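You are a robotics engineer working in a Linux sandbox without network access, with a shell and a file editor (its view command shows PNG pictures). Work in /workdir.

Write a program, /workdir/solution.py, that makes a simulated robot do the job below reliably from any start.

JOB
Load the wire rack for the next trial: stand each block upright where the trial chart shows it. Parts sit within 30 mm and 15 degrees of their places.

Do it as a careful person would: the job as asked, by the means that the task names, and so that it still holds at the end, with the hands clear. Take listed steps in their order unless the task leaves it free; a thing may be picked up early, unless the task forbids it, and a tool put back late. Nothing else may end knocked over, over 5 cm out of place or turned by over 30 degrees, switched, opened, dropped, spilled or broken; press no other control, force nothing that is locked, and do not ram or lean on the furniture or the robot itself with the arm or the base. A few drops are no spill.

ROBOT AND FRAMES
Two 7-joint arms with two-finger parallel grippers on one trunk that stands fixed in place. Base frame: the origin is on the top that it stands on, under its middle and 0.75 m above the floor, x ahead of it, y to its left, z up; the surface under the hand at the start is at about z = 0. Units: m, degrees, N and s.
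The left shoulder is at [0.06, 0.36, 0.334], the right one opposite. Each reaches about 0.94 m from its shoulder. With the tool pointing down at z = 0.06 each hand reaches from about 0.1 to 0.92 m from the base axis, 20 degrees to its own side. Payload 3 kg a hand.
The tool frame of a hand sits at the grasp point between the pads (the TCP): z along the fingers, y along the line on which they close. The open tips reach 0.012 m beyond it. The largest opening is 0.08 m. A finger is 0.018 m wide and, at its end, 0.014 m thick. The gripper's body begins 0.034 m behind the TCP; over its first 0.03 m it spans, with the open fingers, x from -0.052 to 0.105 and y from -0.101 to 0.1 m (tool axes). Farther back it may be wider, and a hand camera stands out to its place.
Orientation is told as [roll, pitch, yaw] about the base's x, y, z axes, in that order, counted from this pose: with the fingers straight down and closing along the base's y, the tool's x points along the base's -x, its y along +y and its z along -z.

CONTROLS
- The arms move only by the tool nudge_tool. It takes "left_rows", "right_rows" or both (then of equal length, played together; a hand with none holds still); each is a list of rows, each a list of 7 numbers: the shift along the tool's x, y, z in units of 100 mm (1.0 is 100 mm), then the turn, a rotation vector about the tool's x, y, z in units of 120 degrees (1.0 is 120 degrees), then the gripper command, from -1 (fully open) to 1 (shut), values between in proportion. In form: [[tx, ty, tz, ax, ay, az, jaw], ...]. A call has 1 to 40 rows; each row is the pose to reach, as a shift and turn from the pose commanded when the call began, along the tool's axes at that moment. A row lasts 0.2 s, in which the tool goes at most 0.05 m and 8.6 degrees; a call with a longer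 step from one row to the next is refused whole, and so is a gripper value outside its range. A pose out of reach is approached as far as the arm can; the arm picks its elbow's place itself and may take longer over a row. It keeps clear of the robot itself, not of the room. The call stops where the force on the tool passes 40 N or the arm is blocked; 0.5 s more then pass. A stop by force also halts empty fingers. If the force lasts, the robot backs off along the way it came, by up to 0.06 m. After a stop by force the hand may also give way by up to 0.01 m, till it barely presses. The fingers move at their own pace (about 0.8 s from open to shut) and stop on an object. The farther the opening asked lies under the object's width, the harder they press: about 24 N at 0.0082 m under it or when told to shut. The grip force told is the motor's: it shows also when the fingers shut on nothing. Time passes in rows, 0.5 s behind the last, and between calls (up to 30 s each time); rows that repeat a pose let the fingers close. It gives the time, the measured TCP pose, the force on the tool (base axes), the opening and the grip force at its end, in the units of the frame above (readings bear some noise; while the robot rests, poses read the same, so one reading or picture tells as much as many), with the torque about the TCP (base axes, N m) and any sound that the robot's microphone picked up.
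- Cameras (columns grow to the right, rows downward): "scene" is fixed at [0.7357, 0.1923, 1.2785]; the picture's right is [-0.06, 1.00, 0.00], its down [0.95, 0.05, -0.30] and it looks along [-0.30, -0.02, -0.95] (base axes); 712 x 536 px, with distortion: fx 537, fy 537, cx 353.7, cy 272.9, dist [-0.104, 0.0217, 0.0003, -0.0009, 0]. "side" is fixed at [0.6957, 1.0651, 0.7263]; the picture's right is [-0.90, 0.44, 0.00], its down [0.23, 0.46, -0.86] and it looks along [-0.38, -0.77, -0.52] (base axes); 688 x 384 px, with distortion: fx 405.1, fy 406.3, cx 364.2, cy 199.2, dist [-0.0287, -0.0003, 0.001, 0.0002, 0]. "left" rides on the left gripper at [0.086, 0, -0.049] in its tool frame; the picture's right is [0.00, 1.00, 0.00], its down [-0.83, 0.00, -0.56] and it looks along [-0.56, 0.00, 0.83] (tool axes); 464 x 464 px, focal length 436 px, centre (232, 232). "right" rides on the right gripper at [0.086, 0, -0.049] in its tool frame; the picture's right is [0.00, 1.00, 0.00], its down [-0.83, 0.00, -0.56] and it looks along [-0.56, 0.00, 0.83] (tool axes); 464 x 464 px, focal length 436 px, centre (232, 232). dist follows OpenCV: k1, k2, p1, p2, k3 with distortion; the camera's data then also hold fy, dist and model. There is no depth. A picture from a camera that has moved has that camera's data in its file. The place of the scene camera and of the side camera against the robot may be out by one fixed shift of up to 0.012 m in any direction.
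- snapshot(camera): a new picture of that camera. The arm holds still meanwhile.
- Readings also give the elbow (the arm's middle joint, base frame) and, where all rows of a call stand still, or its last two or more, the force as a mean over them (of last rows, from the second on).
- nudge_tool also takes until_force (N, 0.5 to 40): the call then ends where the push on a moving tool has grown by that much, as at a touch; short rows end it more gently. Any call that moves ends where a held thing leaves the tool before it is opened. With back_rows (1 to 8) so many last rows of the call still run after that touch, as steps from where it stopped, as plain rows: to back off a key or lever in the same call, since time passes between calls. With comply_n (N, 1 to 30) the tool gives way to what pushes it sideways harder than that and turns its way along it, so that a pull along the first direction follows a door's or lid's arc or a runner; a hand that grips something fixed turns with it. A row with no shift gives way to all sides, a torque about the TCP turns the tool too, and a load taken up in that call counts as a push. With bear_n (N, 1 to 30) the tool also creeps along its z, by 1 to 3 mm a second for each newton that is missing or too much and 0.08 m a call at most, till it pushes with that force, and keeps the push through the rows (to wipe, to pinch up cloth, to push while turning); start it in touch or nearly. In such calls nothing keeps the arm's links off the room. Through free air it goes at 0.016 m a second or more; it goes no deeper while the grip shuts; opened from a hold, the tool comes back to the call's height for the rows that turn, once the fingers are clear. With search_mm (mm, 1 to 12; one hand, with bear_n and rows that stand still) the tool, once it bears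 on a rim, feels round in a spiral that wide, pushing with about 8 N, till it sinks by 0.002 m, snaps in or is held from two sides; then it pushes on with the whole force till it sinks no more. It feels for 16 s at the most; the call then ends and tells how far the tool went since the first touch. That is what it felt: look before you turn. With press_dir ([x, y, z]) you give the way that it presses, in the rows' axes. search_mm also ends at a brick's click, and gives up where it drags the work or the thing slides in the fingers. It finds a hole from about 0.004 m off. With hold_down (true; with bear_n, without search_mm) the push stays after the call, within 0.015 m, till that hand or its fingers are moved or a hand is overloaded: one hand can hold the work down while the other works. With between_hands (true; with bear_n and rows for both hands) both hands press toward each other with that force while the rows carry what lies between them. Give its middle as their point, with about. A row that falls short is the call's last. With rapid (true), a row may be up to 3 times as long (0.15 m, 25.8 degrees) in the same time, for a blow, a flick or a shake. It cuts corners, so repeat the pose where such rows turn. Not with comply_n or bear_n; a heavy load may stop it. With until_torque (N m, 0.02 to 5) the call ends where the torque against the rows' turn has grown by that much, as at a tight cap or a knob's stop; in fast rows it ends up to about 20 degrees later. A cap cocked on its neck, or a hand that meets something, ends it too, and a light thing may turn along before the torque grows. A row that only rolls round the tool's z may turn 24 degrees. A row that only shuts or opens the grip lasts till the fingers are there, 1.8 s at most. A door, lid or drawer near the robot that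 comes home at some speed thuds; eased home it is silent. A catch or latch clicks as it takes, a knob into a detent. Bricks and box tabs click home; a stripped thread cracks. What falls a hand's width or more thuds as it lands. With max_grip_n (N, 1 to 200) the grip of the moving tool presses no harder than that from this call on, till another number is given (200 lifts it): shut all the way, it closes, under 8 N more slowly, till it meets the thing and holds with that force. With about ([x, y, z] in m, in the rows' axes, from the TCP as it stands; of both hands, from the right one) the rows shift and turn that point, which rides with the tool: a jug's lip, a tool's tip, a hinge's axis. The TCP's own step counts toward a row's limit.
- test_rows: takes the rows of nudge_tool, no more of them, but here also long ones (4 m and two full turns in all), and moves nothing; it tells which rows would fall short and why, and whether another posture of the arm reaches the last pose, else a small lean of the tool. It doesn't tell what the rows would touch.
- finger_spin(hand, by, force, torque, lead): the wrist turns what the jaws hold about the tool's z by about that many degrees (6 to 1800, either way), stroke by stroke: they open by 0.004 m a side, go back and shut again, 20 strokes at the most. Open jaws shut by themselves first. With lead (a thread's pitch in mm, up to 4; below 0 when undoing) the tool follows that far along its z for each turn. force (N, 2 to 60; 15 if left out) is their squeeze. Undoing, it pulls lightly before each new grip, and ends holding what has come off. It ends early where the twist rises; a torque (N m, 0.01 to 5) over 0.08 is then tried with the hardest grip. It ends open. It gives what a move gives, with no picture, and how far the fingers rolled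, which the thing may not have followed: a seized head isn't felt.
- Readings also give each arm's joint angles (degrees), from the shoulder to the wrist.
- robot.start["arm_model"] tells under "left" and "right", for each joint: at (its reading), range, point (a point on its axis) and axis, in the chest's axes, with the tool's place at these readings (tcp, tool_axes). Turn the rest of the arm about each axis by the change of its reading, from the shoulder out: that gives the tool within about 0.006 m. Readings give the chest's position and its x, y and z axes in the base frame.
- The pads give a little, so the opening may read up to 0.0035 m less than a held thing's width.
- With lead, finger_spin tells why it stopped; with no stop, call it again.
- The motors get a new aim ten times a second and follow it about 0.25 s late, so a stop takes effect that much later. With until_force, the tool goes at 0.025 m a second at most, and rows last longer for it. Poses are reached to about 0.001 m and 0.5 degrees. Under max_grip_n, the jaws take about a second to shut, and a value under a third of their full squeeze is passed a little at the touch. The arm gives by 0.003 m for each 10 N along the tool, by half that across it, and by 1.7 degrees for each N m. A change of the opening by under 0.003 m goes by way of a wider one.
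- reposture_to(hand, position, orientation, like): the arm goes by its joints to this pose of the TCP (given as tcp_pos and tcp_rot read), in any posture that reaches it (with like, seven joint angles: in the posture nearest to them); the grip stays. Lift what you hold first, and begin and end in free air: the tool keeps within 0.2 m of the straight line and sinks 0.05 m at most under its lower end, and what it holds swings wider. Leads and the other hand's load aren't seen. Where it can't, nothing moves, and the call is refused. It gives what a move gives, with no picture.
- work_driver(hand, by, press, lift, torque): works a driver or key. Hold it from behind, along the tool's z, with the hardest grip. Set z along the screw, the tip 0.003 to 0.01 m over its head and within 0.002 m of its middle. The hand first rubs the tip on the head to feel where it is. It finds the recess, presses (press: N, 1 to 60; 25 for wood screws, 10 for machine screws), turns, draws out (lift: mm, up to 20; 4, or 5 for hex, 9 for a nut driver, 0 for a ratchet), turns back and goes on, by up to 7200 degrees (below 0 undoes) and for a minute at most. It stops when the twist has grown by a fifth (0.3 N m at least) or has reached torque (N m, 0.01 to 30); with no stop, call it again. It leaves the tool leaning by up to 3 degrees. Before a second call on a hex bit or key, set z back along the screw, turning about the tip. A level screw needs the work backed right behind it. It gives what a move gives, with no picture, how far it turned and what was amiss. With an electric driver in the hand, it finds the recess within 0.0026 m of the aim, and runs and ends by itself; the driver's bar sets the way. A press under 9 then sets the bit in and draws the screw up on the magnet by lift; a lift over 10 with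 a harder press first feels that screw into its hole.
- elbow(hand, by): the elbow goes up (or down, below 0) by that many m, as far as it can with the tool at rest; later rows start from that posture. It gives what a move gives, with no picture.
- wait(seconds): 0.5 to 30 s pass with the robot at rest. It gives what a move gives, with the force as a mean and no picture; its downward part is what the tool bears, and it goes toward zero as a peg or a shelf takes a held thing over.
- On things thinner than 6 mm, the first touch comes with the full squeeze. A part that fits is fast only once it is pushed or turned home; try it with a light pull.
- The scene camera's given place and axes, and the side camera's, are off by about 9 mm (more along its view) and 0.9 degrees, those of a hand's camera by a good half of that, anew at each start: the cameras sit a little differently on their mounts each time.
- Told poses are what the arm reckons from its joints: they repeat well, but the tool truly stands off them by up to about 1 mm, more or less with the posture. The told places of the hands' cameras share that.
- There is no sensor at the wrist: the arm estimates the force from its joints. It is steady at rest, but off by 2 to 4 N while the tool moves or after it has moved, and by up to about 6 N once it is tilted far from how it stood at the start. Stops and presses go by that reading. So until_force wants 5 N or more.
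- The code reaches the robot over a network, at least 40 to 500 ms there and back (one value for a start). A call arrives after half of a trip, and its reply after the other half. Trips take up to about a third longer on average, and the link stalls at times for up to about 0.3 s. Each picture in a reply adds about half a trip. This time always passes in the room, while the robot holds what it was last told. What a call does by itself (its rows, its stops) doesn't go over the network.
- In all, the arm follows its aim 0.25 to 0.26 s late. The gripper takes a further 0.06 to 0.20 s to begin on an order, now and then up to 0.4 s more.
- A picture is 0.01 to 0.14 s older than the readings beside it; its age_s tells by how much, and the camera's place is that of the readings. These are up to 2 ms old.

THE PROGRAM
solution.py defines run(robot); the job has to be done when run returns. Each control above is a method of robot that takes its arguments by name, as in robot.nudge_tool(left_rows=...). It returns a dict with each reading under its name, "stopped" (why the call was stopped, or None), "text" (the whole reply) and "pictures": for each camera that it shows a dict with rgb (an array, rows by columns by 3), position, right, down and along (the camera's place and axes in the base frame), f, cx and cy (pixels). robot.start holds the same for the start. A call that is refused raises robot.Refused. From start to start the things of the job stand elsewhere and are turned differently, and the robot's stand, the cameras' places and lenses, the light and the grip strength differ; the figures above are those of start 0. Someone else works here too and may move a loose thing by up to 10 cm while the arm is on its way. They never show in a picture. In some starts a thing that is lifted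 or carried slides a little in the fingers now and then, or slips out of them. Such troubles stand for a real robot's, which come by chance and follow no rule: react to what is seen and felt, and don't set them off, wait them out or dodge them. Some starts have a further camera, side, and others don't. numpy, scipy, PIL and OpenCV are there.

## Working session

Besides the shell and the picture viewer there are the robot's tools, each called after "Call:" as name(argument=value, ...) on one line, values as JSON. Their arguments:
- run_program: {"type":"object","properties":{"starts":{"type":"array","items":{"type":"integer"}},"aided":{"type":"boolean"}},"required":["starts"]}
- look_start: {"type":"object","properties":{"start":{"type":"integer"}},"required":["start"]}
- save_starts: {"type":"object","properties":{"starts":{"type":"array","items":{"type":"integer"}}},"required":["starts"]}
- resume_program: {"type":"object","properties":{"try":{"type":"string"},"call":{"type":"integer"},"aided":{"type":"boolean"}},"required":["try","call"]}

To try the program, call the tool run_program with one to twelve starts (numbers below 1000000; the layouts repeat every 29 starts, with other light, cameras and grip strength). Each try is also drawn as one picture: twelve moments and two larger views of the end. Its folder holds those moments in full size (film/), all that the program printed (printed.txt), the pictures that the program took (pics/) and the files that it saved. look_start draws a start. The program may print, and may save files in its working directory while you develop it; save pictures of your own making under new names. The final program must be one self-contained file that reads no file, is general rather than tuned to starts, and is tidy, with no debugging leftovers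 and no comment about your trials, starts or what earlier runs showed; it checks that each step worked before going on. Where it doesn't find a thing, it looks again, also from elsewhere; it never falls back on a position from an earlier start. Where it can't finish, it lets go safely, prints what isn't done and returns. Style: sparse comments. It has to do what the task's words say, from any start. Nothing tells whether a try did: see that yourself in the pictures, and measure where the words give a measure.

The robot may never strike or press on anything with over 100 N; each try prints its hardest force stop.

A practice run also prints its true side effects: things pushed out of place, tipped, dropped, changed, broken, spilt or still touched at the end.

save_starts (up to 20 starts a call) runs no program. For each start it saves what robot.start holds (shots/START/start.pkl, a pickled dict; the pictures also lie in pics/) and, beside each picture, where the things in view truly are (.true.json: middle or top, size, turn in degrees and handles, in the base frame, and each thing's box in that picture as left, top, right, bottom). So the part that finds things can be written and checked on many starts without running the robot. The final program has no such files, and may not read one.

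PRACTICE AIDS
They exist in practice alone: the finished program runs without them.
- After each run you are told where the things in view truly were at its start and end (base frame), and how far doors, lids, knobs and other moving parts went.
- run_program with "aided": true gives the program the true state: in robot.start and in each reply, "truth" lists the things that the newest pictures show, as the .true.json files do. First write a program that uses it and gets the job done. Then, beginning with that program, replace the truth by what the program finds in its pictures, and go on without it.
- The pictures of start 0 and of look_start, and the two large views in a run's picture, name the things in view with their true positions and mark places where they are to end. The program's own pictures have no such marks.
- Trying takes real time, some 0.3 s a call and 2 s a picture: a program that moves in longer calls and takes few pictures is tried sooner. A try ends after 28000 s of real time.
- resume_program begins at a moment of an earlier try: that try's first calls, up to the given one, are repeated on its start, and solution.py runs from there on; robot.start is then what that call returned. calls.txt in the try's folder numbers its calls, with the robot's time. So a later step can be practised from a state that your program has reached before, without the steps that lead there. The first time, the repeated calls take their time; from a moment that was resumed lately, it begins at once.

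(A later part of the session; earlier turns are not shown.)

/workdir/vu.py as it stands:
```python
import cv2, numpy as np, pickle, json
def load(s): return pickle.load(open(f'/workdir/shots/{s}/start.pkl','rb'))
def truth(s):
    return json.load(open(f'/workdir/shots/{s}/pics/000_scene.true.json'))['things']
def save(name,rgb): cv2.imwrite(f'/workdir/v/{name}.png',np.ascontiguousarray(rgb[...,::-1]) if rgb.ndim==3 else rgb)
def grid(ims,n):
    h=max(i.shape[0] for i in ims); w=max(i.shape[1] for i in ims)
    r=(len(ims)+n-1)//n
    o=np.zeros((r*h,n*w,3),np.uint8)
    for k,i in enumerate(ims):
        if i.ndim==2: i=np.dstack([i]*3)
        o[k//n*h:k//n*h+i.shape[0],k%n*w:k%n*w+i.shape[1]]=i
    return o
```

```bash
cd /workdir; cat shots/1/pics/000_scene.true.json; echo; cat shots/1/pics/000_left.true.json; echo;  python3 -c "
from vu import *
import glob
for s in range(29):
    T={}
    for f in glob.glob(f'shots/{s}/pics/*.true.json'):
        for t in json.load(open(f))['things']:
            t.pop('box',None)
            T[json.dumps(t)]=t
    T=list(T.values())
    print(s,len(T),[(t.get('centre'),t.get('yaw'),t.get('tilt')) if 'centre' in t else t for t in T if t['name']!='block' or t['centre'][2]>0.06 or t.get('tilt',0)>0])
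"
```

```text
{"time_s": 0.0, "things": [{"name": "block", "centre": [0.189, -0.169, 0.052], "size": [0.055, 0.055, 0.103], "yaw": -25.0, "tilt": 0, "foot_top_z": [0.0, 0.103], "box": [440, 392, 489, 435]}, {"name": "block", "centre": [0.383, 0.25, 0.052], "size": [0.055, 0.055, 0.103], "yaw": -13.0, "tilt": 0, "foot_top_z": [0.0, 0.103], "box": [269, 232, 309, 281]}, {"name": "block", "centre": [0.254, -0.339, 0.052], "size": [0.055, 0.055, 0.103], "yaw": -30.0, "tilt": 0, "foot_top_z": [0.0, 0.103], "box": [530, 391, 579, 430]}, {"name": "block", "centre": [0.518, 0.459, 0.052], "size": [0.055, 0.055, 0.103], "yaw": 39.0, "tilt": 0, "foot_top_z": [0.0, 0.103], "box": [197, 145, 238, 194]}, {"name": "block", "centre": [0.153, -0.254, 0.05], "size": [0.056, 0.058, 0.1], "yaw": -146.0, "tilt": 0, "foot_top_z": [0.0, 0.1], "box": [478, 426, 526, 465]}, {"name": "block", "centre": [0.183, 0.43, 0.054], "size": [0.058, 0.057, 0.107], "yaw": 156.0, "tilt": 0, "foot_top_z": [0.0, 0.107], "box": [142, 295, 195, 342]}, {"name": "block", "centre": [0.136, 0.176, 0.053], "size": [0.055, 0.052, 0.105], "yaw": -118.0, "tilt": 0, "foot_top_z": [0.0, 0.105], "box": [260, 362, 304, 406]}, {"name": "block", "centre": [0.519, 0.25, 0.265], "size": [0.058, 0.059, 0.108], "yaw": 8.0, "tilt": 4, "foot_top_z": [0.209, 0.321], "box": [282, 118, 325, 180]}, {"name": "block", "centre": [0.142, -0.038, 0.052], "size": [0.055, 0.055, 0.103], "yaw": -16.0, "tilt": 0, "foot_top_z": [0.0, 0.103], "box": [370, 395, 412, 438]}, {"name": "block", "centre": [0.42, 0.433, 0.05], "size": [0.056, 0.053, 0.099], "yaw": 175.0, "tilt": 0, "foot_top_z": [0.0, 0.099], "box": [191, 191, 233, 238]}, {"name": "block", "centre": [0.292, 0.103, 0.051], "size": [0.054, 0.054, 0.101], "yaw": -117.0, "tilt": 0, "foot_top_z":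 [0.0, 0.101], "box": [324, 297, 363, 343]}, {"name": "block", "centre": [0.35, -0.004, 0.052], "size": [0.059, 0.051, 0.104], "yaw": -162.0, "tilt": 0, "foot_top_z": [0.0, 0.104], "box": [391, 288, 421, 330]}, {"name": "wire basket rack", "centre": [0.523, 0.101, 0.24], "size": [0.13, 0.507, 0.488], "yaw": 1.0, "tilt": 4, "foot_top_z": [-0.007, 0.488], "box": [215, 30, 560, 292]}, {"name": "table monitor screen", "centre": [0.762, 0.157, 0.329], "moves": "turns", "axis": [0.02, -1.0, 0.0], "pivot": [0.807, 0.157, 0.343], "now": 0.1, "shut_open": [-12.0, 4.0], "box": [242, -10, 584, 136]}, {"name": "depth camera head", "centre": [0.359, 0.856, 0.536], "moves": "turns", "axis": [1.0, 0.0, 0.0], "pivot": [0.36, 0.865, 0.516], "now": 0.3, "shut_open": [-27.0, 10.0]}, {"name": "depth camera", "centre": [0.359, 0.864, 0.475], "size": [0.1, 0.047, 0.092], "yaw": -1.0, "tilt": 4, "foot_top_z": [0.428, 0.522]}]}
{"time_s": 0.0, "things": [{"name": "block", "centre": [0.189, -0.169, 0.052], "size": [0.055, 0.055, 0.103], "yaw": -25.0, "tilt": 0, "foot_top_z": [0.0, 0.103]}, {"name": "block", "centre": [0.383, 0.25, 0.052], "size": [0.055, 0.055, 0.103], "yaw": -13.0, "tilt": 0, "foot_top_z": [0.0, 0.103], "box": [0, 0, 74, 14]}, {"name": "block", "centre": [0.254, -0.339, 0.052], "size": [0.055, 0.055, 0.103], "yaw": -30.0, "tilt": 0, "foot_top_z": [0.0, 0.103]}, {"name": "block", "centre": [0.518, 0.459, 0.052], "size": [0.055, 0.055, 0.103], "yaw": 39.0, "tilt": 0, "foot_top_z": [0.0, 0.103], "box": [203, 60, 270, 146]}, {"name": "block", "centre": [0.153, -0.254, 0.05], "size": [0.056, 0.058, 0.1], "yaw": -146.0, "tilt": 0, "foot_top_z": [0.0, 0.1]}, {"name": "block", "centre": [0.183, 0.43, 0.054], "size": [0.058, 0.057, 0.107], "yaw": 156.0, "tilt": 0, "foot_top_z": [0.0, 0.107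]}, {"name": "block", "centre": [0.136, 0.176, 0.053], "size": [0.055, 0.052, 0.105], "yaw": -118.0, "tilt": 0, "foot_top_z": [0.0, 0.105]}, {"name": "block", "centre": [0.519, 0.25, 0.265], "size": [0.058, 0.059, 0.108], "yaw": 8.0, "tilt": 4, "foot_top_z": [0.209, 0.321], "box": [0, 122, 46, 238]}, {"name": "block", "centre": [0.142, -0.038, 0.052], "size": [0.055, 0.055, 0.103], "yaw": -16.0, "tilt": 0, "foot_top_z": [0.0, 0.103]}, {"name": "block", "centre": [0.42, 0.433, 0.05], "size": [0.056, 0.053, 0.099], "yaw": 175.0, "tilt": 0, "foot_top_z": [0.0, 0.099], "box": [184, 0, 239, 49]}, {"name": "block", "centre": [0.292, 0.103, 0.051], "size": [0.054, 0.054, 0.101], "yaw": -117.0, "tilt": 0, "foot_top_z": [0.0, 0.101]}, {"name": "block", "centre": [0.35, -0.004, 0.052], "size": [0.059, 0.051, 0.104], "yaw": -162.0, "tilt": 0, "foot_top_z": [0.0, 0.104]}, {"name": "wire basket rack", "centre": [0.523, 0.101, 0.24], "size": [0.13, 0.507, 0.488], "yaw": 1.0, "tilt": 4, "foot_top_z": [-0.007, 0.488], "box": [0, 25, 149, 397]}, {"name": "table monitor screen", "centre": [0.762, 0.157, 0.329], "moves": "turns", "axis": [0.02, -1.0, 0.0], "pivot": [0.807, 0.157, 0.343], "now": 0.1, "shut_open": [-12.0, 4.0], "box": [0, 289, 220, 464]}, {"name": "depth camera head", "centre": [0.359, 0.856, 0.536], "moves": "turns", "axis": [1.0, 0.0, 0.0], "pivot": [0.36, 0.865, 0.516], "now": 0.3, "shut_open": [-27.0, 10.0]}, {"name": "depth camera", "centre": [0.359, 0.864, 0.475], "size": [0.1, 0.047, 0.092], "yaw": -1.0, "tilt": 4, "foot_top_z": [0.428, 0.522]}]}
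0 13 [([0.519, 0.35, 0.265], 8.0, 4), ([0.523, 0.201, 0.24], 1.0, 4)]
1 16 [([0.519, 0.25, 0.265], 8.0, 4), ([0.523, 0.101, 0.24], 1.0, 4), ([0.762, 0.157, 0.329], None, None), ([0.359, 0.856, 0.536], None, None), ([0.359, 0.864, 0.475], -1.0, 4)]
2 16 [([0.519, 0.2, 0.265], 8.0, 4), ([0.523, 0.051, 0.24], 1.0, 4), ([0.359, 0.806, 0.536], None, None), ([0.359, 0.814, 0.475], -1.0, 4), ([0.762, 0.107, 0.329], None, None)]
3 16 [([0.516, 0.149, 0.265], 10.0, 4), ([0.735, -0.189, 0.169], None, None), ([0.359, 0.756, 0.536], None, None), ([0.359, 0.764, 0.475], -1.0, 4), ([0.633, -0.55, 0.124], -125.0, 0)]
4 16 [([0.519, 0.35, 0.265], 8.0, 4), ([0.523, 0.201, 0.24], 1.0, 4), ([0.359, 0.956, 0.536], None, None), ([0.762, 0.257, 0.329], None, None), ([0.359, 0.964, 0.475], -1.0, 4)]
5 14 [([0.519, 0.45, 0.265], 8.0, 4), ([0.523, 0.301, 0.24], 1.0, 4), ([0.735, 0.111, 0.169], None, None)]
6 16 [([0.519, 0.15, 0.265], 8.0, 4), ([0.523, 0.001, 0.24], 1.0, 4), ([0.359, 0.756, 0.536], None, None), ([0.762, 0.057, 0.329], None, None), ([0.359, 0.764, 0.475], -1.0, 4)]
7 16 [([0.519, 0.15, 0.265], 8.0, 4), ([0.523, 0.001, 0.24], 1.0, 4), ([0.762, 0.057, 0.329], None, None), ([0.359, 0.756, 0.536], None, None), ([0.359, 0.764, 0.475], -1.0, 4)]
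8 16 [([0.519, 0.25, 0.265], 8.0, 4), ([0.523, 0.101, 0.24], 1.0, 4), ([0.359, 0.856, 0.536], None, None), ([0.359, 0.864, 0.475], -1.0, 4), ([0.762, 0.157, 0.329], None, None)]
9 16 [([0.519, 0.15, 0.265], 8.0, 4), ([0.359, 0.756, 0.536], None, None), ([0.359, 0.764, 0.475], -1.0, 4), ([0.316, 0.773, 0.307], None, None), ([0.523, 0.001, 0.24], 1.0, 4)]
10 13 [([0.519, 0.35, 0.265], 8.0, 4), ([0.523, 0.201, 0.24], 1.0, 4)]
11 14 [([0.519, 0.55, 0.265], 8.0, 4), ([0.523, 0.401, 0.24], 1.0, 4), ([0.762, 0.457, 0.329], None, None)]
12 16 [([0.519, 0.25, 0.265], 8.0, 4), ([0.523, 0.101, 0.24], 1.0, 4), ([0.762, 0.157, 0.329], None, None), ([0.735, -0.089, 0.169], None, None), ([0.359, 0.856, 0.536], None, None)]
13 16 [([0.469, 0.028, 0.268], -37.0, 4), ([0.523, 0.051, 0.24], 1.0, 4), ([0.762, 0.107, 0.329], None, None), ([0.359, 0.806, 0.536], None, None), ([0.359, 0.814, 0.475], -1.0, 4)]
14 13 [([0.519, 0.55, 0.265], 8.0, 4), ([0.523, 0.401, 0.24], 1.0, 4)]
15 14 [([0.519, 0.35, 0.265], 8.0, 4), ([0.523, 0.201, 0.24], 1.0, 4), ([0.59, -0.278, 0.124], -137.0, 0)]
16 15 [([0.519, 0.15, 0.265], 8.0, 4), ([0.359, 0.756, 0.536], None, None), ([0.523, 0.001, 0.24], 1.0, 4), ([0.316, 0.773, 0.307], None, None)]
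17 12 [([0.519, 0.55, 0.265], 8.0, 4)]
18 14 [([0.519, 0.35, 0.265], 8.0, 4), ([0.523, 0.201, 0.24], 1.0, 4), ([0.762, 0.257, 0.329], None, None)]
19 16 [([0.519, 0.15, 0.265], 8.0, 4), ([0.523, 0.001, 0.24], 1.0, 4), ([0.359, 0.756, 0.536], None, None), ([0.359, 0.764, 0.475], -1.0, 4), ([0.762, 0.057, 0.329], None, None)]
20 16 [([0.519, 0.15, 0.265], 8.0, 4), ([0.523, 0.001, 0.24], 1.0, 4), ([0.359, 0.756, 0.536], None, None), ([0.762, 0.057, 0.329], None, None), ([0.316, 0.773, 0.307], None, None)]
21 15 [([0.519, 0.3, 0.265], 8.0, 4), ([0.359, 0.906, 0.536], None, None), ([0.359, 0.914, 0.475], -1.0, 4), ([0.523, 0.151, 0.24], 1.0, 4)]
22 16 [([0.519, 0.25, 0.265], 8.0, 4), ([0.523, 0.101, 0.24], 1.0, 4), ([0.359, 0.856, 0.536], None, None), ([0.359, 0.864, 0.475], -1.0, 4), ([0.316, 0.873, 0.307], None, None)]
23 16 [([0.519, 0.15, 0.265], 8.0, 4), ([0.523, 0.001, 0.24], 1.0, 4), ([0.762, 0.057, 0.329], None, None), ([0.359, 0.756, 0.536], None, None), ([0.359, 0.764, 0.475], -1.0, 4)]
24 15 [([0.503, 0.314, 0.266], -121.0, 4), ([0.523, 0.201, 0.24], 1.0, 4), ([0.59, -0.3, 0.124], -129.0, 0), ([0.762, 0.257, 0.329], None, None)]
25 16 [([0.519, 0.25, 0.265], 8.0, 4), ([0.523, 0.101, 0.24], 1.0, 4), ([0.762, 0.157, 0.329], None, None), ([0.359, 0.856, 0.536], None, None), ([0.359, 0.864, 0.475], -1.0, 4)]
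26 16 [([0.519, 0.15, 0.265], 8.0, 4), ([0.735, -0.189, 0.169], None, None), ([0.668, -0.521, 0.124], -125.0, 0), ([0.762, 0.057, 0.329], None, None), ([0.359, 0.756, 0.536], None, None)]
27 16 [([0.519, 0.2, 0.265], 8.0, 4), ([0.523, 0.051, 0.24], 1.0, 4), ([0.359, 0.806, 0.536], None, None), ([0.359, 0.814, 0.475], -1.0, 4), ([0.762, 0.107, 0.329], None, None)]
28 14 [([0.519, 0.25, 0.265], 8.0, 4), ([0.572, -0.435, 0.124], -125.0, 0), ([0.359, 0.856, 0.536], None, None)]
```

View /workdir/runs/002_start4/pics/000_scene.png

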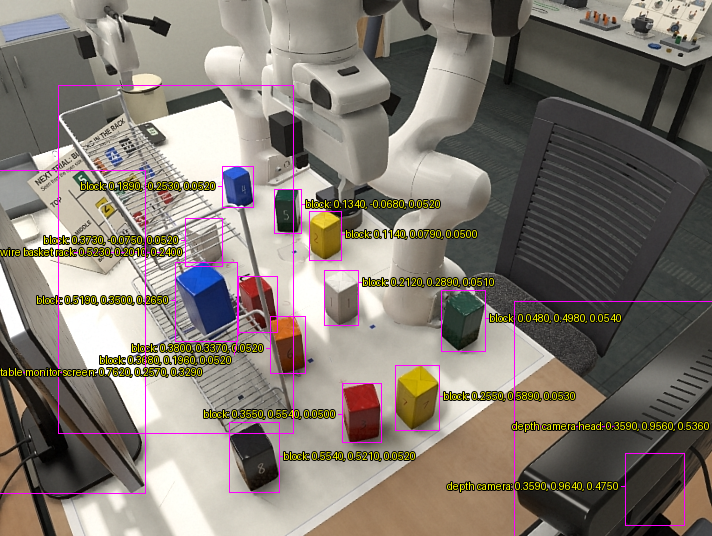

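```bash
cd /workdir; python3 -c "
from vu import *
import glob
names={}
for s in range(29):
    T={}
    for f in glob.glob(f'shots/{s}/pics/*.true.json'):
        for t in json.load(open(f))['things']:
            t.pop('box',None)
            T[json.dumps(t)]=t
            if t['name']!='block': names.setdefault(t['name'],{})[s]=t
for n,v in names.items():
    print(n)
    for s,t in list(v.items())[:(29 if 'chart' in n or 'rack' in n or 'card' in n else 2)]: print('  ',s,{k:x for k,x in t.items() if k!='name'})
for s in range(29):
    d=load(s)
    B=[t for t in truth(s) if t['name']=='block']
    print(s,len(B),' '.join('(%.2f %.2f)'%tuple(t['centre'][:2]) for t in B), list(d['pictures']))
    P=np.array([t['centre'] for t in B]); D=np.linalg.norm(P[:,None]-P[None],axis=2)+np.eye(len(P))
    print('    min dist',np.sort(D.min(1)).round(3)[:8], 'tilts',[t['tilt'] for t in B if t['tilt']], d['left_tcp_pos'],d['right_tcp_pos'])
"
```

```text
wire basket rack
   0 {'centre': [0.523, 0.201, 0.24], 'size': [0.13, 0.507, 0.488], 'yaw': 1.0, 'tilt': 4, 'foot_top_z': [-0.007, 0.488]}
   1 {'centre': [0.523, 0.101, 0.24], 'size': [0.13, 0.507, 0.488], 'yaw': 1.0, 'tilt': 4, 'foot_top_z': [-0.007, 0.488]}
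   2 {'centre': [0.523, 0.051, 0.24], 'size': [0.13, 0.507, 0.488], 'yaw': 1.0, 'tilt': 4, 'foot_top_z': [-0.007, 0.488]}
   4 {'centre': [0.523, 0.201, 0.24], 'size': [0.13, 0.507, 0.488], 'yaw': 1.0, 'tilt': 4, 'foot_top_z': [-0.007, 0.488]}
   5 {'centre': [0.523, 0.301, 0.24], 'size': [0.13, 0.507, 0.488], 'yaw': 1.0, 'tilt': 4, 'foot_top_z': [-0.007, 0.488]}
   6 {'centre': [0.523, 0.001, 0.24], 'size': [0.13, 0.507, 0.488], 'yaw': 1.0, 'tilt': 4, 'foot_top_z': [-0.007, 0.488]}
   7 {'centre': [0.523, 0.001, 0.24], 'size': [0.13, 0.507, 0.488], 'yaw': 1.0, 'tilt': 4, 'foot_top_z': [-0.007, 0.488]}
   8 {'centre': [0.523, 0.101, 0.24], 'size': [0.13, 0.507, 0.488], 'yaw': 1.0, 'tilt': 4, 'foot_top_z': [-0.007, 0.488]}
   9 {'centre': [0.523, 0.001, 0.24], 'size': [0.13, 0.507, 0.488], 'yaw': 1.0, 'tilt': 4, 'foot_top_z': [-0.007, 0.488]}
   10 {'centre': [0.523, 0.201, 0.24], 'size': [0.13, 0.507, 0.488], 'yaw': 1.0, 'tilt': 4, 'foot_top_z': [-0.007, 0.488]}
   11 {'centre': [0.523, 0.401, 0.24], 'size': [0.13, 0.507, 0.488], 'yaw': 1.0, 'tilt': 4, 'foot_top_z': [-0.007, 0.488]}
   12 {'centre': [0.523, 0.101, 0.24], 'size': [0.13, 0.507, 0.488], 'yaw': 1.0, 'tilt': 4, 'foot_top_z': [-0.007, 0.488]}
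   13 {'centre': [0.523, 0.051, 0.24], 'size': [0.13, 0.507, 0.488], 'yaw': 1.0, 'tilt': 4, 'foot_top_z': [-0.007, 0.488]}
   14 {'centre': [0.523, 0.401, 0.24], 'size': [0.13, 0.507, 0.488], 'yaw': 1.0, 'tilt': 4, 'foot_top_z': [-0.007, 0.488]}
   15 {'centre': [0.523, 0.201, 0.24], 'size': [0.13, 0.507, 0.488], 'yaw': 1.0, 'tilt': 4, 'foot_top_z': [-0.007, 0.488]}
   16 {'centre': [0.523, 0.001, 0.24], 'size': [0.13, 0.507, 0.488], 'yaw': 1.0, 'tilt': 4, 'foot_top_z': [-0.007, 0.488]}
   18 {'centre': [0.523, 0.201, 0.24], 'size': [0.13, 0.507, 0.488], 'yaw': 1.0, 'tilt': 4, 'foot_top_z': [-0.007, 0.488]}
   19 {'centre': [0.523, 0.001, 0.24], 'size': [0.13, 0.507, 0.488], 'yaw': 1.0, 'tilt': 4, 'foot_top_z': [-0.007, 0.488]}
   20 {'centre': [0.523, 0.001, 0.24], 'size': [0.13, 0.507, 0.488], 'yaw': 1.0, 'tilt': 4, 'foot_top_z': [-0.007, 0.488]}
   21 {'centre': [0.523, 0.151, 0.24], 'size': [0.13, 0.507, 0.488], 'yaw': 1.0, 'tilt': 4, 'foot_top_z': [-0.007, 0.488]}
   22 {'centre': [0.523, 0.101, 0.24], 'size': [0.13, 0.507, 0.488], 'yaw': 1.0, 'tilt': 4, 'foot_top_z': [-0.007, 0.488]}
   23 {'centre': [0.523, 0.001, 0.24], 'size': [0.13, 0.507, 0.488], 'yaw': 1.0, 'tilt': 4, 'foot_top_z': [-0.007, 0.488]}
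   24 {'centre': [0.523, 0.201, 0.24], 'size': [0.13, 0.507, 0.488], 'yaw': 1.0, 'tilt': 4, 'foot_top_z': [-0.007, 0.488]}
   25 {'centre': [0.523, 0.101, 0.24], 'size': [0.13, 0.507, 0.488], 'yaw': 1.0, 'tilt': 4, 'foot_top_z': [-0.007, 0.488]}
   27 {'centre': [0.523, 0.051, 0.24], 'size': [0.13, 0.507, 0.488], 'yaw': 1.0, 'tilt': 4, 'foot_top_z': [-0.007, 0.488]}
table monitor screen
   1 {'centre': [0.762, 0.157, 0.329], 'moves': 'turns', 'axis': [0.02, -1.0, 0.0], 'pivot': [0.807, 0.157, 0.343], 'now': 0.1, 'shut_open': [-12.0, 4.0]}
   2 {'centre': [0.762, 0.107, 0.329], 'moves': 'turns', 'axis': [0.02, -1.0, 0.0], 'pivot': [0.807, 0.107, 0.343], 'now': 0.1, 'shut_open': [-12.0, 4.0]}
depth camera head
   1 {'centre': [0.359, 0.856, 0.536], 'moves': 'turns', 'axis': [1.0, 0.0, 0.0], 'pivot': [0.36, 0.865, 0.516], 'now': 0.3, 'shut_open': [-27.0, 10.0]}
   2 {'centre': [0.359, 0.806, 0.536], 'moves': 'turns', 'axis': [1.0, 0.0, 0.0], 'pivot': [0.36, 0.815, 0.516], 'now': 0.3, 'shut_open': [-27.0, 10.0]}
depth camera
   1 {'centre': [0.359, 0.864, 0.475], 'size': [0.1, 0.047, 0.092], 'yaw': -1.0, 'tilt': 4, 'foot_top_z': [0.428, 0.522]}
   2 {'centre': [0.359, 0.814, 0.475], 'size': [0.1, 0.047, 0.092], 'yaw': -1.0, 'tilt': 4, 'foot_top_z': [0.428, 0.522]}
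table monitor power key
   3 {'centre': [0.735, -0.189, 0.169], 'handles': [[0.733, -0.189, 0.169]], 'moves': 'slides', 'axis': [1.0, 0.02, -0.07], 'now': -0.0, 'shut_open': [0.0, 0.002]}
   5 {'centre': [0.735, 0.111, 0.169], 'handles': [[0.733, 0.111, 0.169]], 'moves': 'slides', 'axis': [1.0, 0.02, -0.07], 'now': -0.0, 'shut_open': [0.0, 0.002]}
trial chart
   3 {'centre': [0.633, -0.55, 0.124], 'size': [0.38, 0.183, 0.248], 'yaw': -125.0, 'tilt': 0, 'foot_top_z': [0.0, 0.248]}
   15 {'centre': [0.59, -0.278, 0.124], 'size': [0.38, 0.183, 0.248], 'yaw': -137.0, 'tilt': 0, 'foot_top_z': [0.0, 0.248]}
   24 {'centre': [0.59, -0.3, 0.124], 'size': [0.38, 0.183, 0.248], 'yaw': -129.0, 'tilt': 0, 'foot_top_z': [0.0, 0.248]}
   26 {'centre': [0.668, -0.521, 0.124], 'size': [0.38, 0.183, 0.248], 'yaw': -125.0, 'tilt': 0, 'foot_top_z': [0.0, 0.248]}
   28 {'centre': [0.572, -0.435, 0.124], 'size': [0.38, 0.183, 0.248], 'yaw': -125.0, 'tilt': 0, 'foot_top_z': [0.0, 0.248]}
back monitor screen
   9 {'centre': [0.316, 0.773, 0.307], 'moves': 'turns', 'axis': [1.0, -0.01, 0.0], 'pivot': [0.316, 0.809, 0.312], 'now': 0.0, 'shut_open': [-12.0, 4.0]}
   16 {'centre': [0.316, 0.773, 0.307], 'moves': 'turns', 'axis': [1.0, -0.01, 0.0], 'pivot': [0.316, 0.809, 0.312], 'now': 0.0, 'shut_open': [-12.0, 4.0]}
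0 12 (0.36 0.03) (0.33 0.30) (0.23 -0.21) (0.56 0.55) (0.32 -0.18) (0.22 0.59) (0.34 0.40) (0.52 0.35) (0.26 -0.09) (0.41 0.57) (0.19 0.44) (0.11 -0.05) ['scene', 'right', 'left', 'side']
    min dist [0.093 0.093 0.1   0.1   0.11  0.147 0.152 0.152] tilts [4] [0.3445, 0.3837, 0.4621] [0.3324, 0.0437, 0.524]
1 12 (0.19 -0.17) (0.38 0.25) (0.25 -0.34) (0.52 0.46) (0.15 -0.25) (0.18 0.43) (0.14 0.18) (0.52 0.25) (0.14 -0.04) (0.42 0.43) (0.29 0.10) (0.35 -0.00) ['scene', 'right', 'left', 'side']
    min dist [0.092 0.092 0.101 0.101 0.122 0.122 0.132 0.139] tilts [4] [0.4417, 0.4567, 0.5314] [0.409, 0.0367, 0.4616]
2 12 (0.31 -0.12) (0.31 0.23) (0.20 -0.44) (0.55 0.42) (0.19 -0.23) (0.32 0.49) (0.43 0.42) (0.52 0.20) (0.30 -0.33) (0.21 0.25) (0.20 -0.08) (0.28 0.04) ['scene', 'right', 'left', 'side']
    min dist [0.102 0.102 0.112 0.112 0.114 0.114 0.133 0.143] tilts [4] [0.4214, 0.4895, 0.5025] [0.4843, 0.0289, 0.5238]
3 12 (0.32 -0.05) (0.31 0.41) (0.15 -0.26) (0.57 0.36) (0.29 -0.40) (0.20 0.42) (0.21 0.25) (0.52 0.15) (0.27 -0.28) (0.44 0.34) (0.36 0.21) (0.18 -0.15) ['scene', 'right', 'left', 'side']
    min dist [0.115 0.115 0.115 0.116 0.116 0.116 0.135 0.135] tilts [4] [0.43, 0.4118, 0.537] [0.6944, -0.36, 0.4273]
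4 12 (0.13 -0.07) (0.38 0.34) (0.19 -0.25) (0.55 0.52) (0.11 0.08) (0.05 0.50) (0.26 0.59) (0.52 0.35) (0.37 -0.07) (0.35 0.55) (0.21 0.29) (0.37 0.20) ['scene', 'right', 'left', 'side']
    min dist [0.106 0.106 0.142 0.142 0.148 0.148 0.175 0.193] tilts [4] [0.404, 0.5337, 0.552] [0.4852, 0.0046, 0.5315]
5 12 (0.37 -0.06) (0.35 0.32) (0.28 0.14) (0.45 0.64) (0.14 -0.11) (0.26 0.46) (0.09 0.64) (0.52 0.45) (0.19 0.05) (0.42 0.73) (0.31 0.59) (0.31 0.03) ['scene', 'right', 'left', 'side']
    min dist [0.097 0.097 0.11  0.11  0.112 0.128 0.141 0.141] tilts [4] [0.3135, 0.4443, 0.4909] [0.4088, 0.0329, 0.4655]
6 12 (0.20 -0.27) (0.36 0.03) (0.37 -0.19) (0.53 0.39) (0.23 -0.43) (0.32 0.33) (0.17 0.21) (0.52 0.15) (0.34 -0.28) (0.38 0.23) (0.16 0.07) (0.27 0.03) ['scene', 'right', 'left', 'side']
    min dist [0.092 0.092 0.094 0.094 0.113 0.113 0.12  0.134] tilts [4] [0.4235, 0.4301, 0.5273] [0.4847, -0.024, 0.4929]
7 12 (0.36 -0.12) (0.17 0.08) (0.33 -0.56) (0.45 0.38) (0.23 -0.16) (0.20 0.39) (0.26 0.00) (0.52 0.15) (0.22 -0.41) (0.34 0.41) (0.29 0.22) (0.32 -0.26) ['scene', 'right', 'left', 'side']
    min dist [0.116 0.116 0.12  0.12  0.128 0.128 0.129 0.135] tilts [4] [0.4036, 0.4068, 0.5511] [0.4852, 0.0068, 0.4877]
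8 12 (0.30 0.01) (0.20 0.42) (0.10 -0.15) (0.53 0.43) (0.30 -0.35) (0.20 0.32) (0.26 0.50) (0.52 0.25) (0.33 -0.19) (0.35 0.21) (0.14 0.05) (0.22 0.15) ['scene', 'right', 'left', 'side']
    min dist [0.098 0.098 0.102 0.127 0.127 0.143 0.163 0.163] tilts [4] [0.4355, 0.4977, 0.5335] [0.4102, 0.0224, 0.5595]
9 12 (0.36 0.00) (0.36 -0.11) (0.18 -0.27) (0.52 0.34) (0.16 -0.20) (0.37 0.33) (0.38 0.13) (0.52 0.15) (0.33 -0.24) (0.34 0.44) (0.19 0.01) (0.37 0.23) ['scene', 'right', 'left', 'side']
    min dist [0.066 0.066 0.102 0.102 0.105 0.112 0.115 0.115] tilts [4] [0.4578, 0.524, 0.5142] [0.3343, 0.033, 0.5462]
10 12 (0.25 0.04) (0.18 0.22) (0.31 -0.17) (0.49 0.59) (0.14 -0.11) (0.23 0.36) (0.38 0.51) (0.52 0.35) (0.16 -0.24) (0.37 0.39) (0.36 0.28) (0.36 0.05) ['scene', 'right', 'left', 'side']
    min dist [0.104 0.104 0.116 0.116 0.12  0.132 0.132 0.137] tilts [4] [0.353, 0.4745, 0.5451] [0.4105, 0.0101, 0.4862]
11 12 (0.32 0.20) (0.18 0.56) (0.25 0.07) (0.55 0.71) (0.21 -0.10) (0.34 0.55) (0.17 0.71) (0.52 0.55) (0.29 0.33) (0.39 0.74) (0.17 0.19) (0.18 0.46) ['scene', 'right', 'left', 'side']
    min dist [0.093 0.093 0.137 0.137 0.146 0.147 0.155 0.156] tilts [4] [0.3952, 0.5484, 0.5047] [0.4023, 0.0809, 0.5063]
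12 12 (0.18 -0.06) (0.19 0.06) (0.23 -0.24) (0.51 0.42) (0.35 -0.05) (0.31 0.41) (0.30 0.32) (0.52 0.25) (0.20 -0.41) (0.22 0.37) (0.35 0.09) (0.13 -0.20) ['scene', 'right', 'left', 'side']
    min dist [0.088 0.088 0.098 0.107 0.107 0.126 0.126 0.142] tilts [4] [0.3997, 0.4175, 0.5074] [0.5206, 0.005, 0.489]
13 12 (0.21 0.12) (0.20 0.27) (0.21 -0.21) (0.56 0.39) (0.25 -0.35) (0.24 0.45) (0.37 0.17) (0.47 0.03) (0.36 -0.06) (0.36 0.26) (0.34 0.07) (0.34 -0.18) ['scene', 'right', 'left', 'side']
    min dist [0.089 0.089 0.106 0.118 0.118 0.139 0.14  0.151] tilts [4] [0.3916, 0.4245, 0.5392] [0.4852, 0.007, 0.52]
14 12 (0.29 0.22) (0.23 0.36) (0.24 0.06) (0.46 0.77) (0.19 0.24) (0.27 0.68) (0.34 0.33) (0.52 0.55) (0.21 -0.11) (0.17 0.75) (0.36 0.61) (0.16 0.47) ['scene', 'right', 'left', 'side']
    min dist [0.099 0.099 0.11  0.11  0.116 0.12  0.12  0.122] tilts [4] [0.3533, 0.3932, 0.5333] [0.4053, 0.065, 0.4704]
15 12 (0.12 0.05) (0.24 0.35) (0.31 -0.16) (0.50 0.52) (0.31 -0.02) (0.15 0.45) (0.35 0.36) (0.52 0.35) (0.18 -0.09) (0.26 0.60) (0.38 0.28) (0.34 0.19) ['scene', 'right', 'left', 'side']
    min dist [0.086 0.086 0.1   0.109 0.13  0.136 0.136 0.139] tilts [4] [0.3358, 0.4264, 0.4908] [0.5732, -0.3599, 0.4914]
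16 12 (0.22 -0.02) (0.38 0.24) (0.28 -0.22) (0.52 0.31) (0.28 -0.47) (0.23 0.36) (0.21 0.24) (0.52 0.15) (0.17 -0.28) (0.43 0.40) (0.35 0.06) (0.38 -0.07) ['scene', 'right', 'left', 'side']
    min dist [0.116 0.116 0.12  0.12  0.13  0.13  0.132 0.132] tilts [4] [0.4533, 0.4482, 0.5483] [0.3325, 0.0506, 0.5696]
17 12 (0.33 0.08) (0.20 0.44) (0.39 0.18) (0.49 0.73) (0.31 -0.11) (0.11 0.73) (0.23 0.79) (0.52 0.55) (0.39 0.42) (0.17 0.64) (0.28 0.54) (0.14 0.07) ['scene', 'right', 'left', 'side']
    min dist [0.11  0.11  0.113 0.113 0.125 0.125 0.136 0.156] tilts [4] [0.0687, 0.7796, 0.5087] [0.4086, 0.0416, 0.4963]
18 12 (0.27 -0.18) (0.19 0.40) (0.14 -0.16) (0.52 0.54) (0.23 -0.38) (0.34 0.45) (0.30 0.64) (0.52 0.35) (0.36 0.15) (0.41 0.60) (0.30 0.29) (0.21 -0.01) ['scene', 'right', 'left', 'side']
    min dist [0.119 0.119 0.125 0.131 0.131 0.145 0.145 0.153] tilts [4] [0.3522, 0.4786, 0.5011] [0.5361, 0.02, 0.5081]
19 12 (0.25 -0.07) (0.16 0.13) (0.32 -0.41) (0.55 0.33) (0.27 -0.29) (0.38 0.39) (0.32 0.23) (0.52 0.15) (0.19 -0.47) (0.16 0.26) (0.36 -0.07) (0.27 0.05) ['scene', 'right', 'left', 'side']
    min dist [0.11  0.11  0.127 0.13  0.131 0.135 0.135 0.138] tilts [4] [0.499, 0.4604, 0.5536] [0.409, -0.038, 0.4885]
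20 12 (0.32 -0.18) (0.37 0.04) (0.18 -0.24) (0.46 0.40) (0.19 -0.47) (0.09 0.20) (0.31 0.23) (0.52 0.15) (0.35 -0.28) (0.30 0.33) (0.27 0.01) (0.33 -0.10) ['scene', 'right', 'left', 'side']
    min dist [0.083 0.083 0.102 0.102 0.103 0.103 0.11  0.149] tilts [4] [0.4125, 0.4408, 0.5182] [0.4845, -0.0253, 0.4818]
21 12 (0.12 0.12) (0.28 0.45) (0.21 -0.08) (0.56 0.49) (0.10 -0.11) (0.10 0.49) (0.29 0.32) (0.52 0.30) (0.32 -0.22) (0.40 0.54) (0.18 0.01) (0.36 0.11) ['scene', 'right', 'left', 'side']
    min dist [0.098 0.098 0.117 0.127 0.128 0.128 0.146 0.173] tilts [4] [0.411, 0.542, 0.5612] [0.3347, 0.0317, 0.5584]
22 12 (0.39 0.00) (0.30 0.30) (0.31 -0.27) (0.48 0.43) (0.17 -0.19) (0.31 0.39) (0.33 0.48) (0.52 0.25) (0.39 -0.46) (0.20 0.30) (0.37 0.14) (0.23 0.08) ['scene', 'right', 'left', 'side']
    min dist [0.081 0.081 0.1   0.108 0.141 0.141 0.149 0.155] tilts [4] [0.3734, 0.4654, 0.4709] [0.3331, 0.0432, 0.5599]
23 12 (0.38 -0.21) (0.37 0.01) (0.22 -0.44) (0.46 0.34) (0.30 -0.30) (0.20 0.19) (0.39 0.18) (0.52 0.15) (0.21 0.04) (0.23 0.32) (0.38 -0.09) (0.29 0.20) ['scene', 'right', 'left', 'side']
    min dist [0.095 0.095 0.101 0.101 0.103 0.113 0.113 0.128] tilts [4] [0.4201, 0.3653, 0.4848] [0.4852, -0.0052, 0.4971]
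24 12 (0.35 0.01) (0.31 0.60) (0.17 -0.03) (0.50 0.54) (0.32 -0.08) (0.38 0.50) (0.38 0.33) (0.50 0.31) (0.17 0.05) (0.22 0.62) (0.17 0.27) (0.32 0.11) ['scene', 'right', 'left', 'side']
    min dist [0.084 0.084 0.098 0.098 0.099 0.099 0.11  0.118] tilts [4] [0.3881, 0.4064, 0.4621] [0.6944, -0.3599, 0.4624]
25 12 (0.36 -0.08) (0.26 -0.12) (0.35 -0.19) (0.46 0.41) (0.20 -0.35) (0.21 0.51) (0.29 0.25) (0.52 0.25) (0.17 -0.26) (0.31 0.47) (0.17 0.21) (0.30 0.09) ['scene', 'right', 'left', 'side']
    min dist [0.094 0.094 0.11  0.11  0.113 0.117 0.117 0.134] tilts [4] [0.4064, 0.4817, 0.4659] [0.4852, 0.0035, 0.4663]
26 12 (0.12 -0.11) (0.29 0.31) (0.33 -0.41) (0.55 0.31) (0.22 -0.48) (0.18 0.30) (0.22 -0.01) (0.52 0.15) (0.27 -0.26) (0.36 0.20) (0.35 -0.04) (0.29 -0.16) ['scene', 'right', 'left', 'side']
    min dist [0.102 0.102 0.114 0.114 0.124 0.124 0.129 0.132] tilts [4] [0.4715, 0.3313, 0.5341] [0.6945, -0.3603, 0.4274]
27 12 (0.30 -0.10) (0.21 0.38) (0.29 -0.37) (0.55 0.38) (0.14 -0.20) (0.19 0.25) (0.40 0.36) (0.52 0.20) (0.24 -0.25) (0.37 0.22) (0.16 -0.06) (0.28 0.10) ['scene', 'right', 'left', 'side']
    min dist [0.116 0.116 0.123 0.123 0.126 0.141 0.144 0.145] tilts [4] [0.4461, 0.4752, 0.511] [0.4087, 0.0391, 0.5121]
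28 12 (0.29 -0.31) (0.27 0.28) (0.33 -0.17) (0.47 0.48) (0.17 -0.06) (0.15 0.45) (0.24 0.40) (0.52 0.25) (0.14 -0.21) (0.35 0.56) (0.38 -0.00) (0.39 0.21) ['scene', 'right', 'left', 'side']
    min dist [0.107 0.107 0.129 0.138 0.14  0.14  0.15  0.15 ] tilts [4] [0.3866, 0.4719, 0.5152] [0.6945, -0.3601, 0.427]
```

```bash
cd /workdir; python3 -c "
from vu import *
save('b',grid([load(s)['pictures']['scene']['rgb'] for s in range(13,21)],2))
save('c',grid([load(s)['pictures']['scene']['rgb'] for s in range(21,29)],2))
save('d',grid([load(s)['pictures']['side']['rgb'] for s in range(1,11)],2))
"
```

```text
(no output)
```

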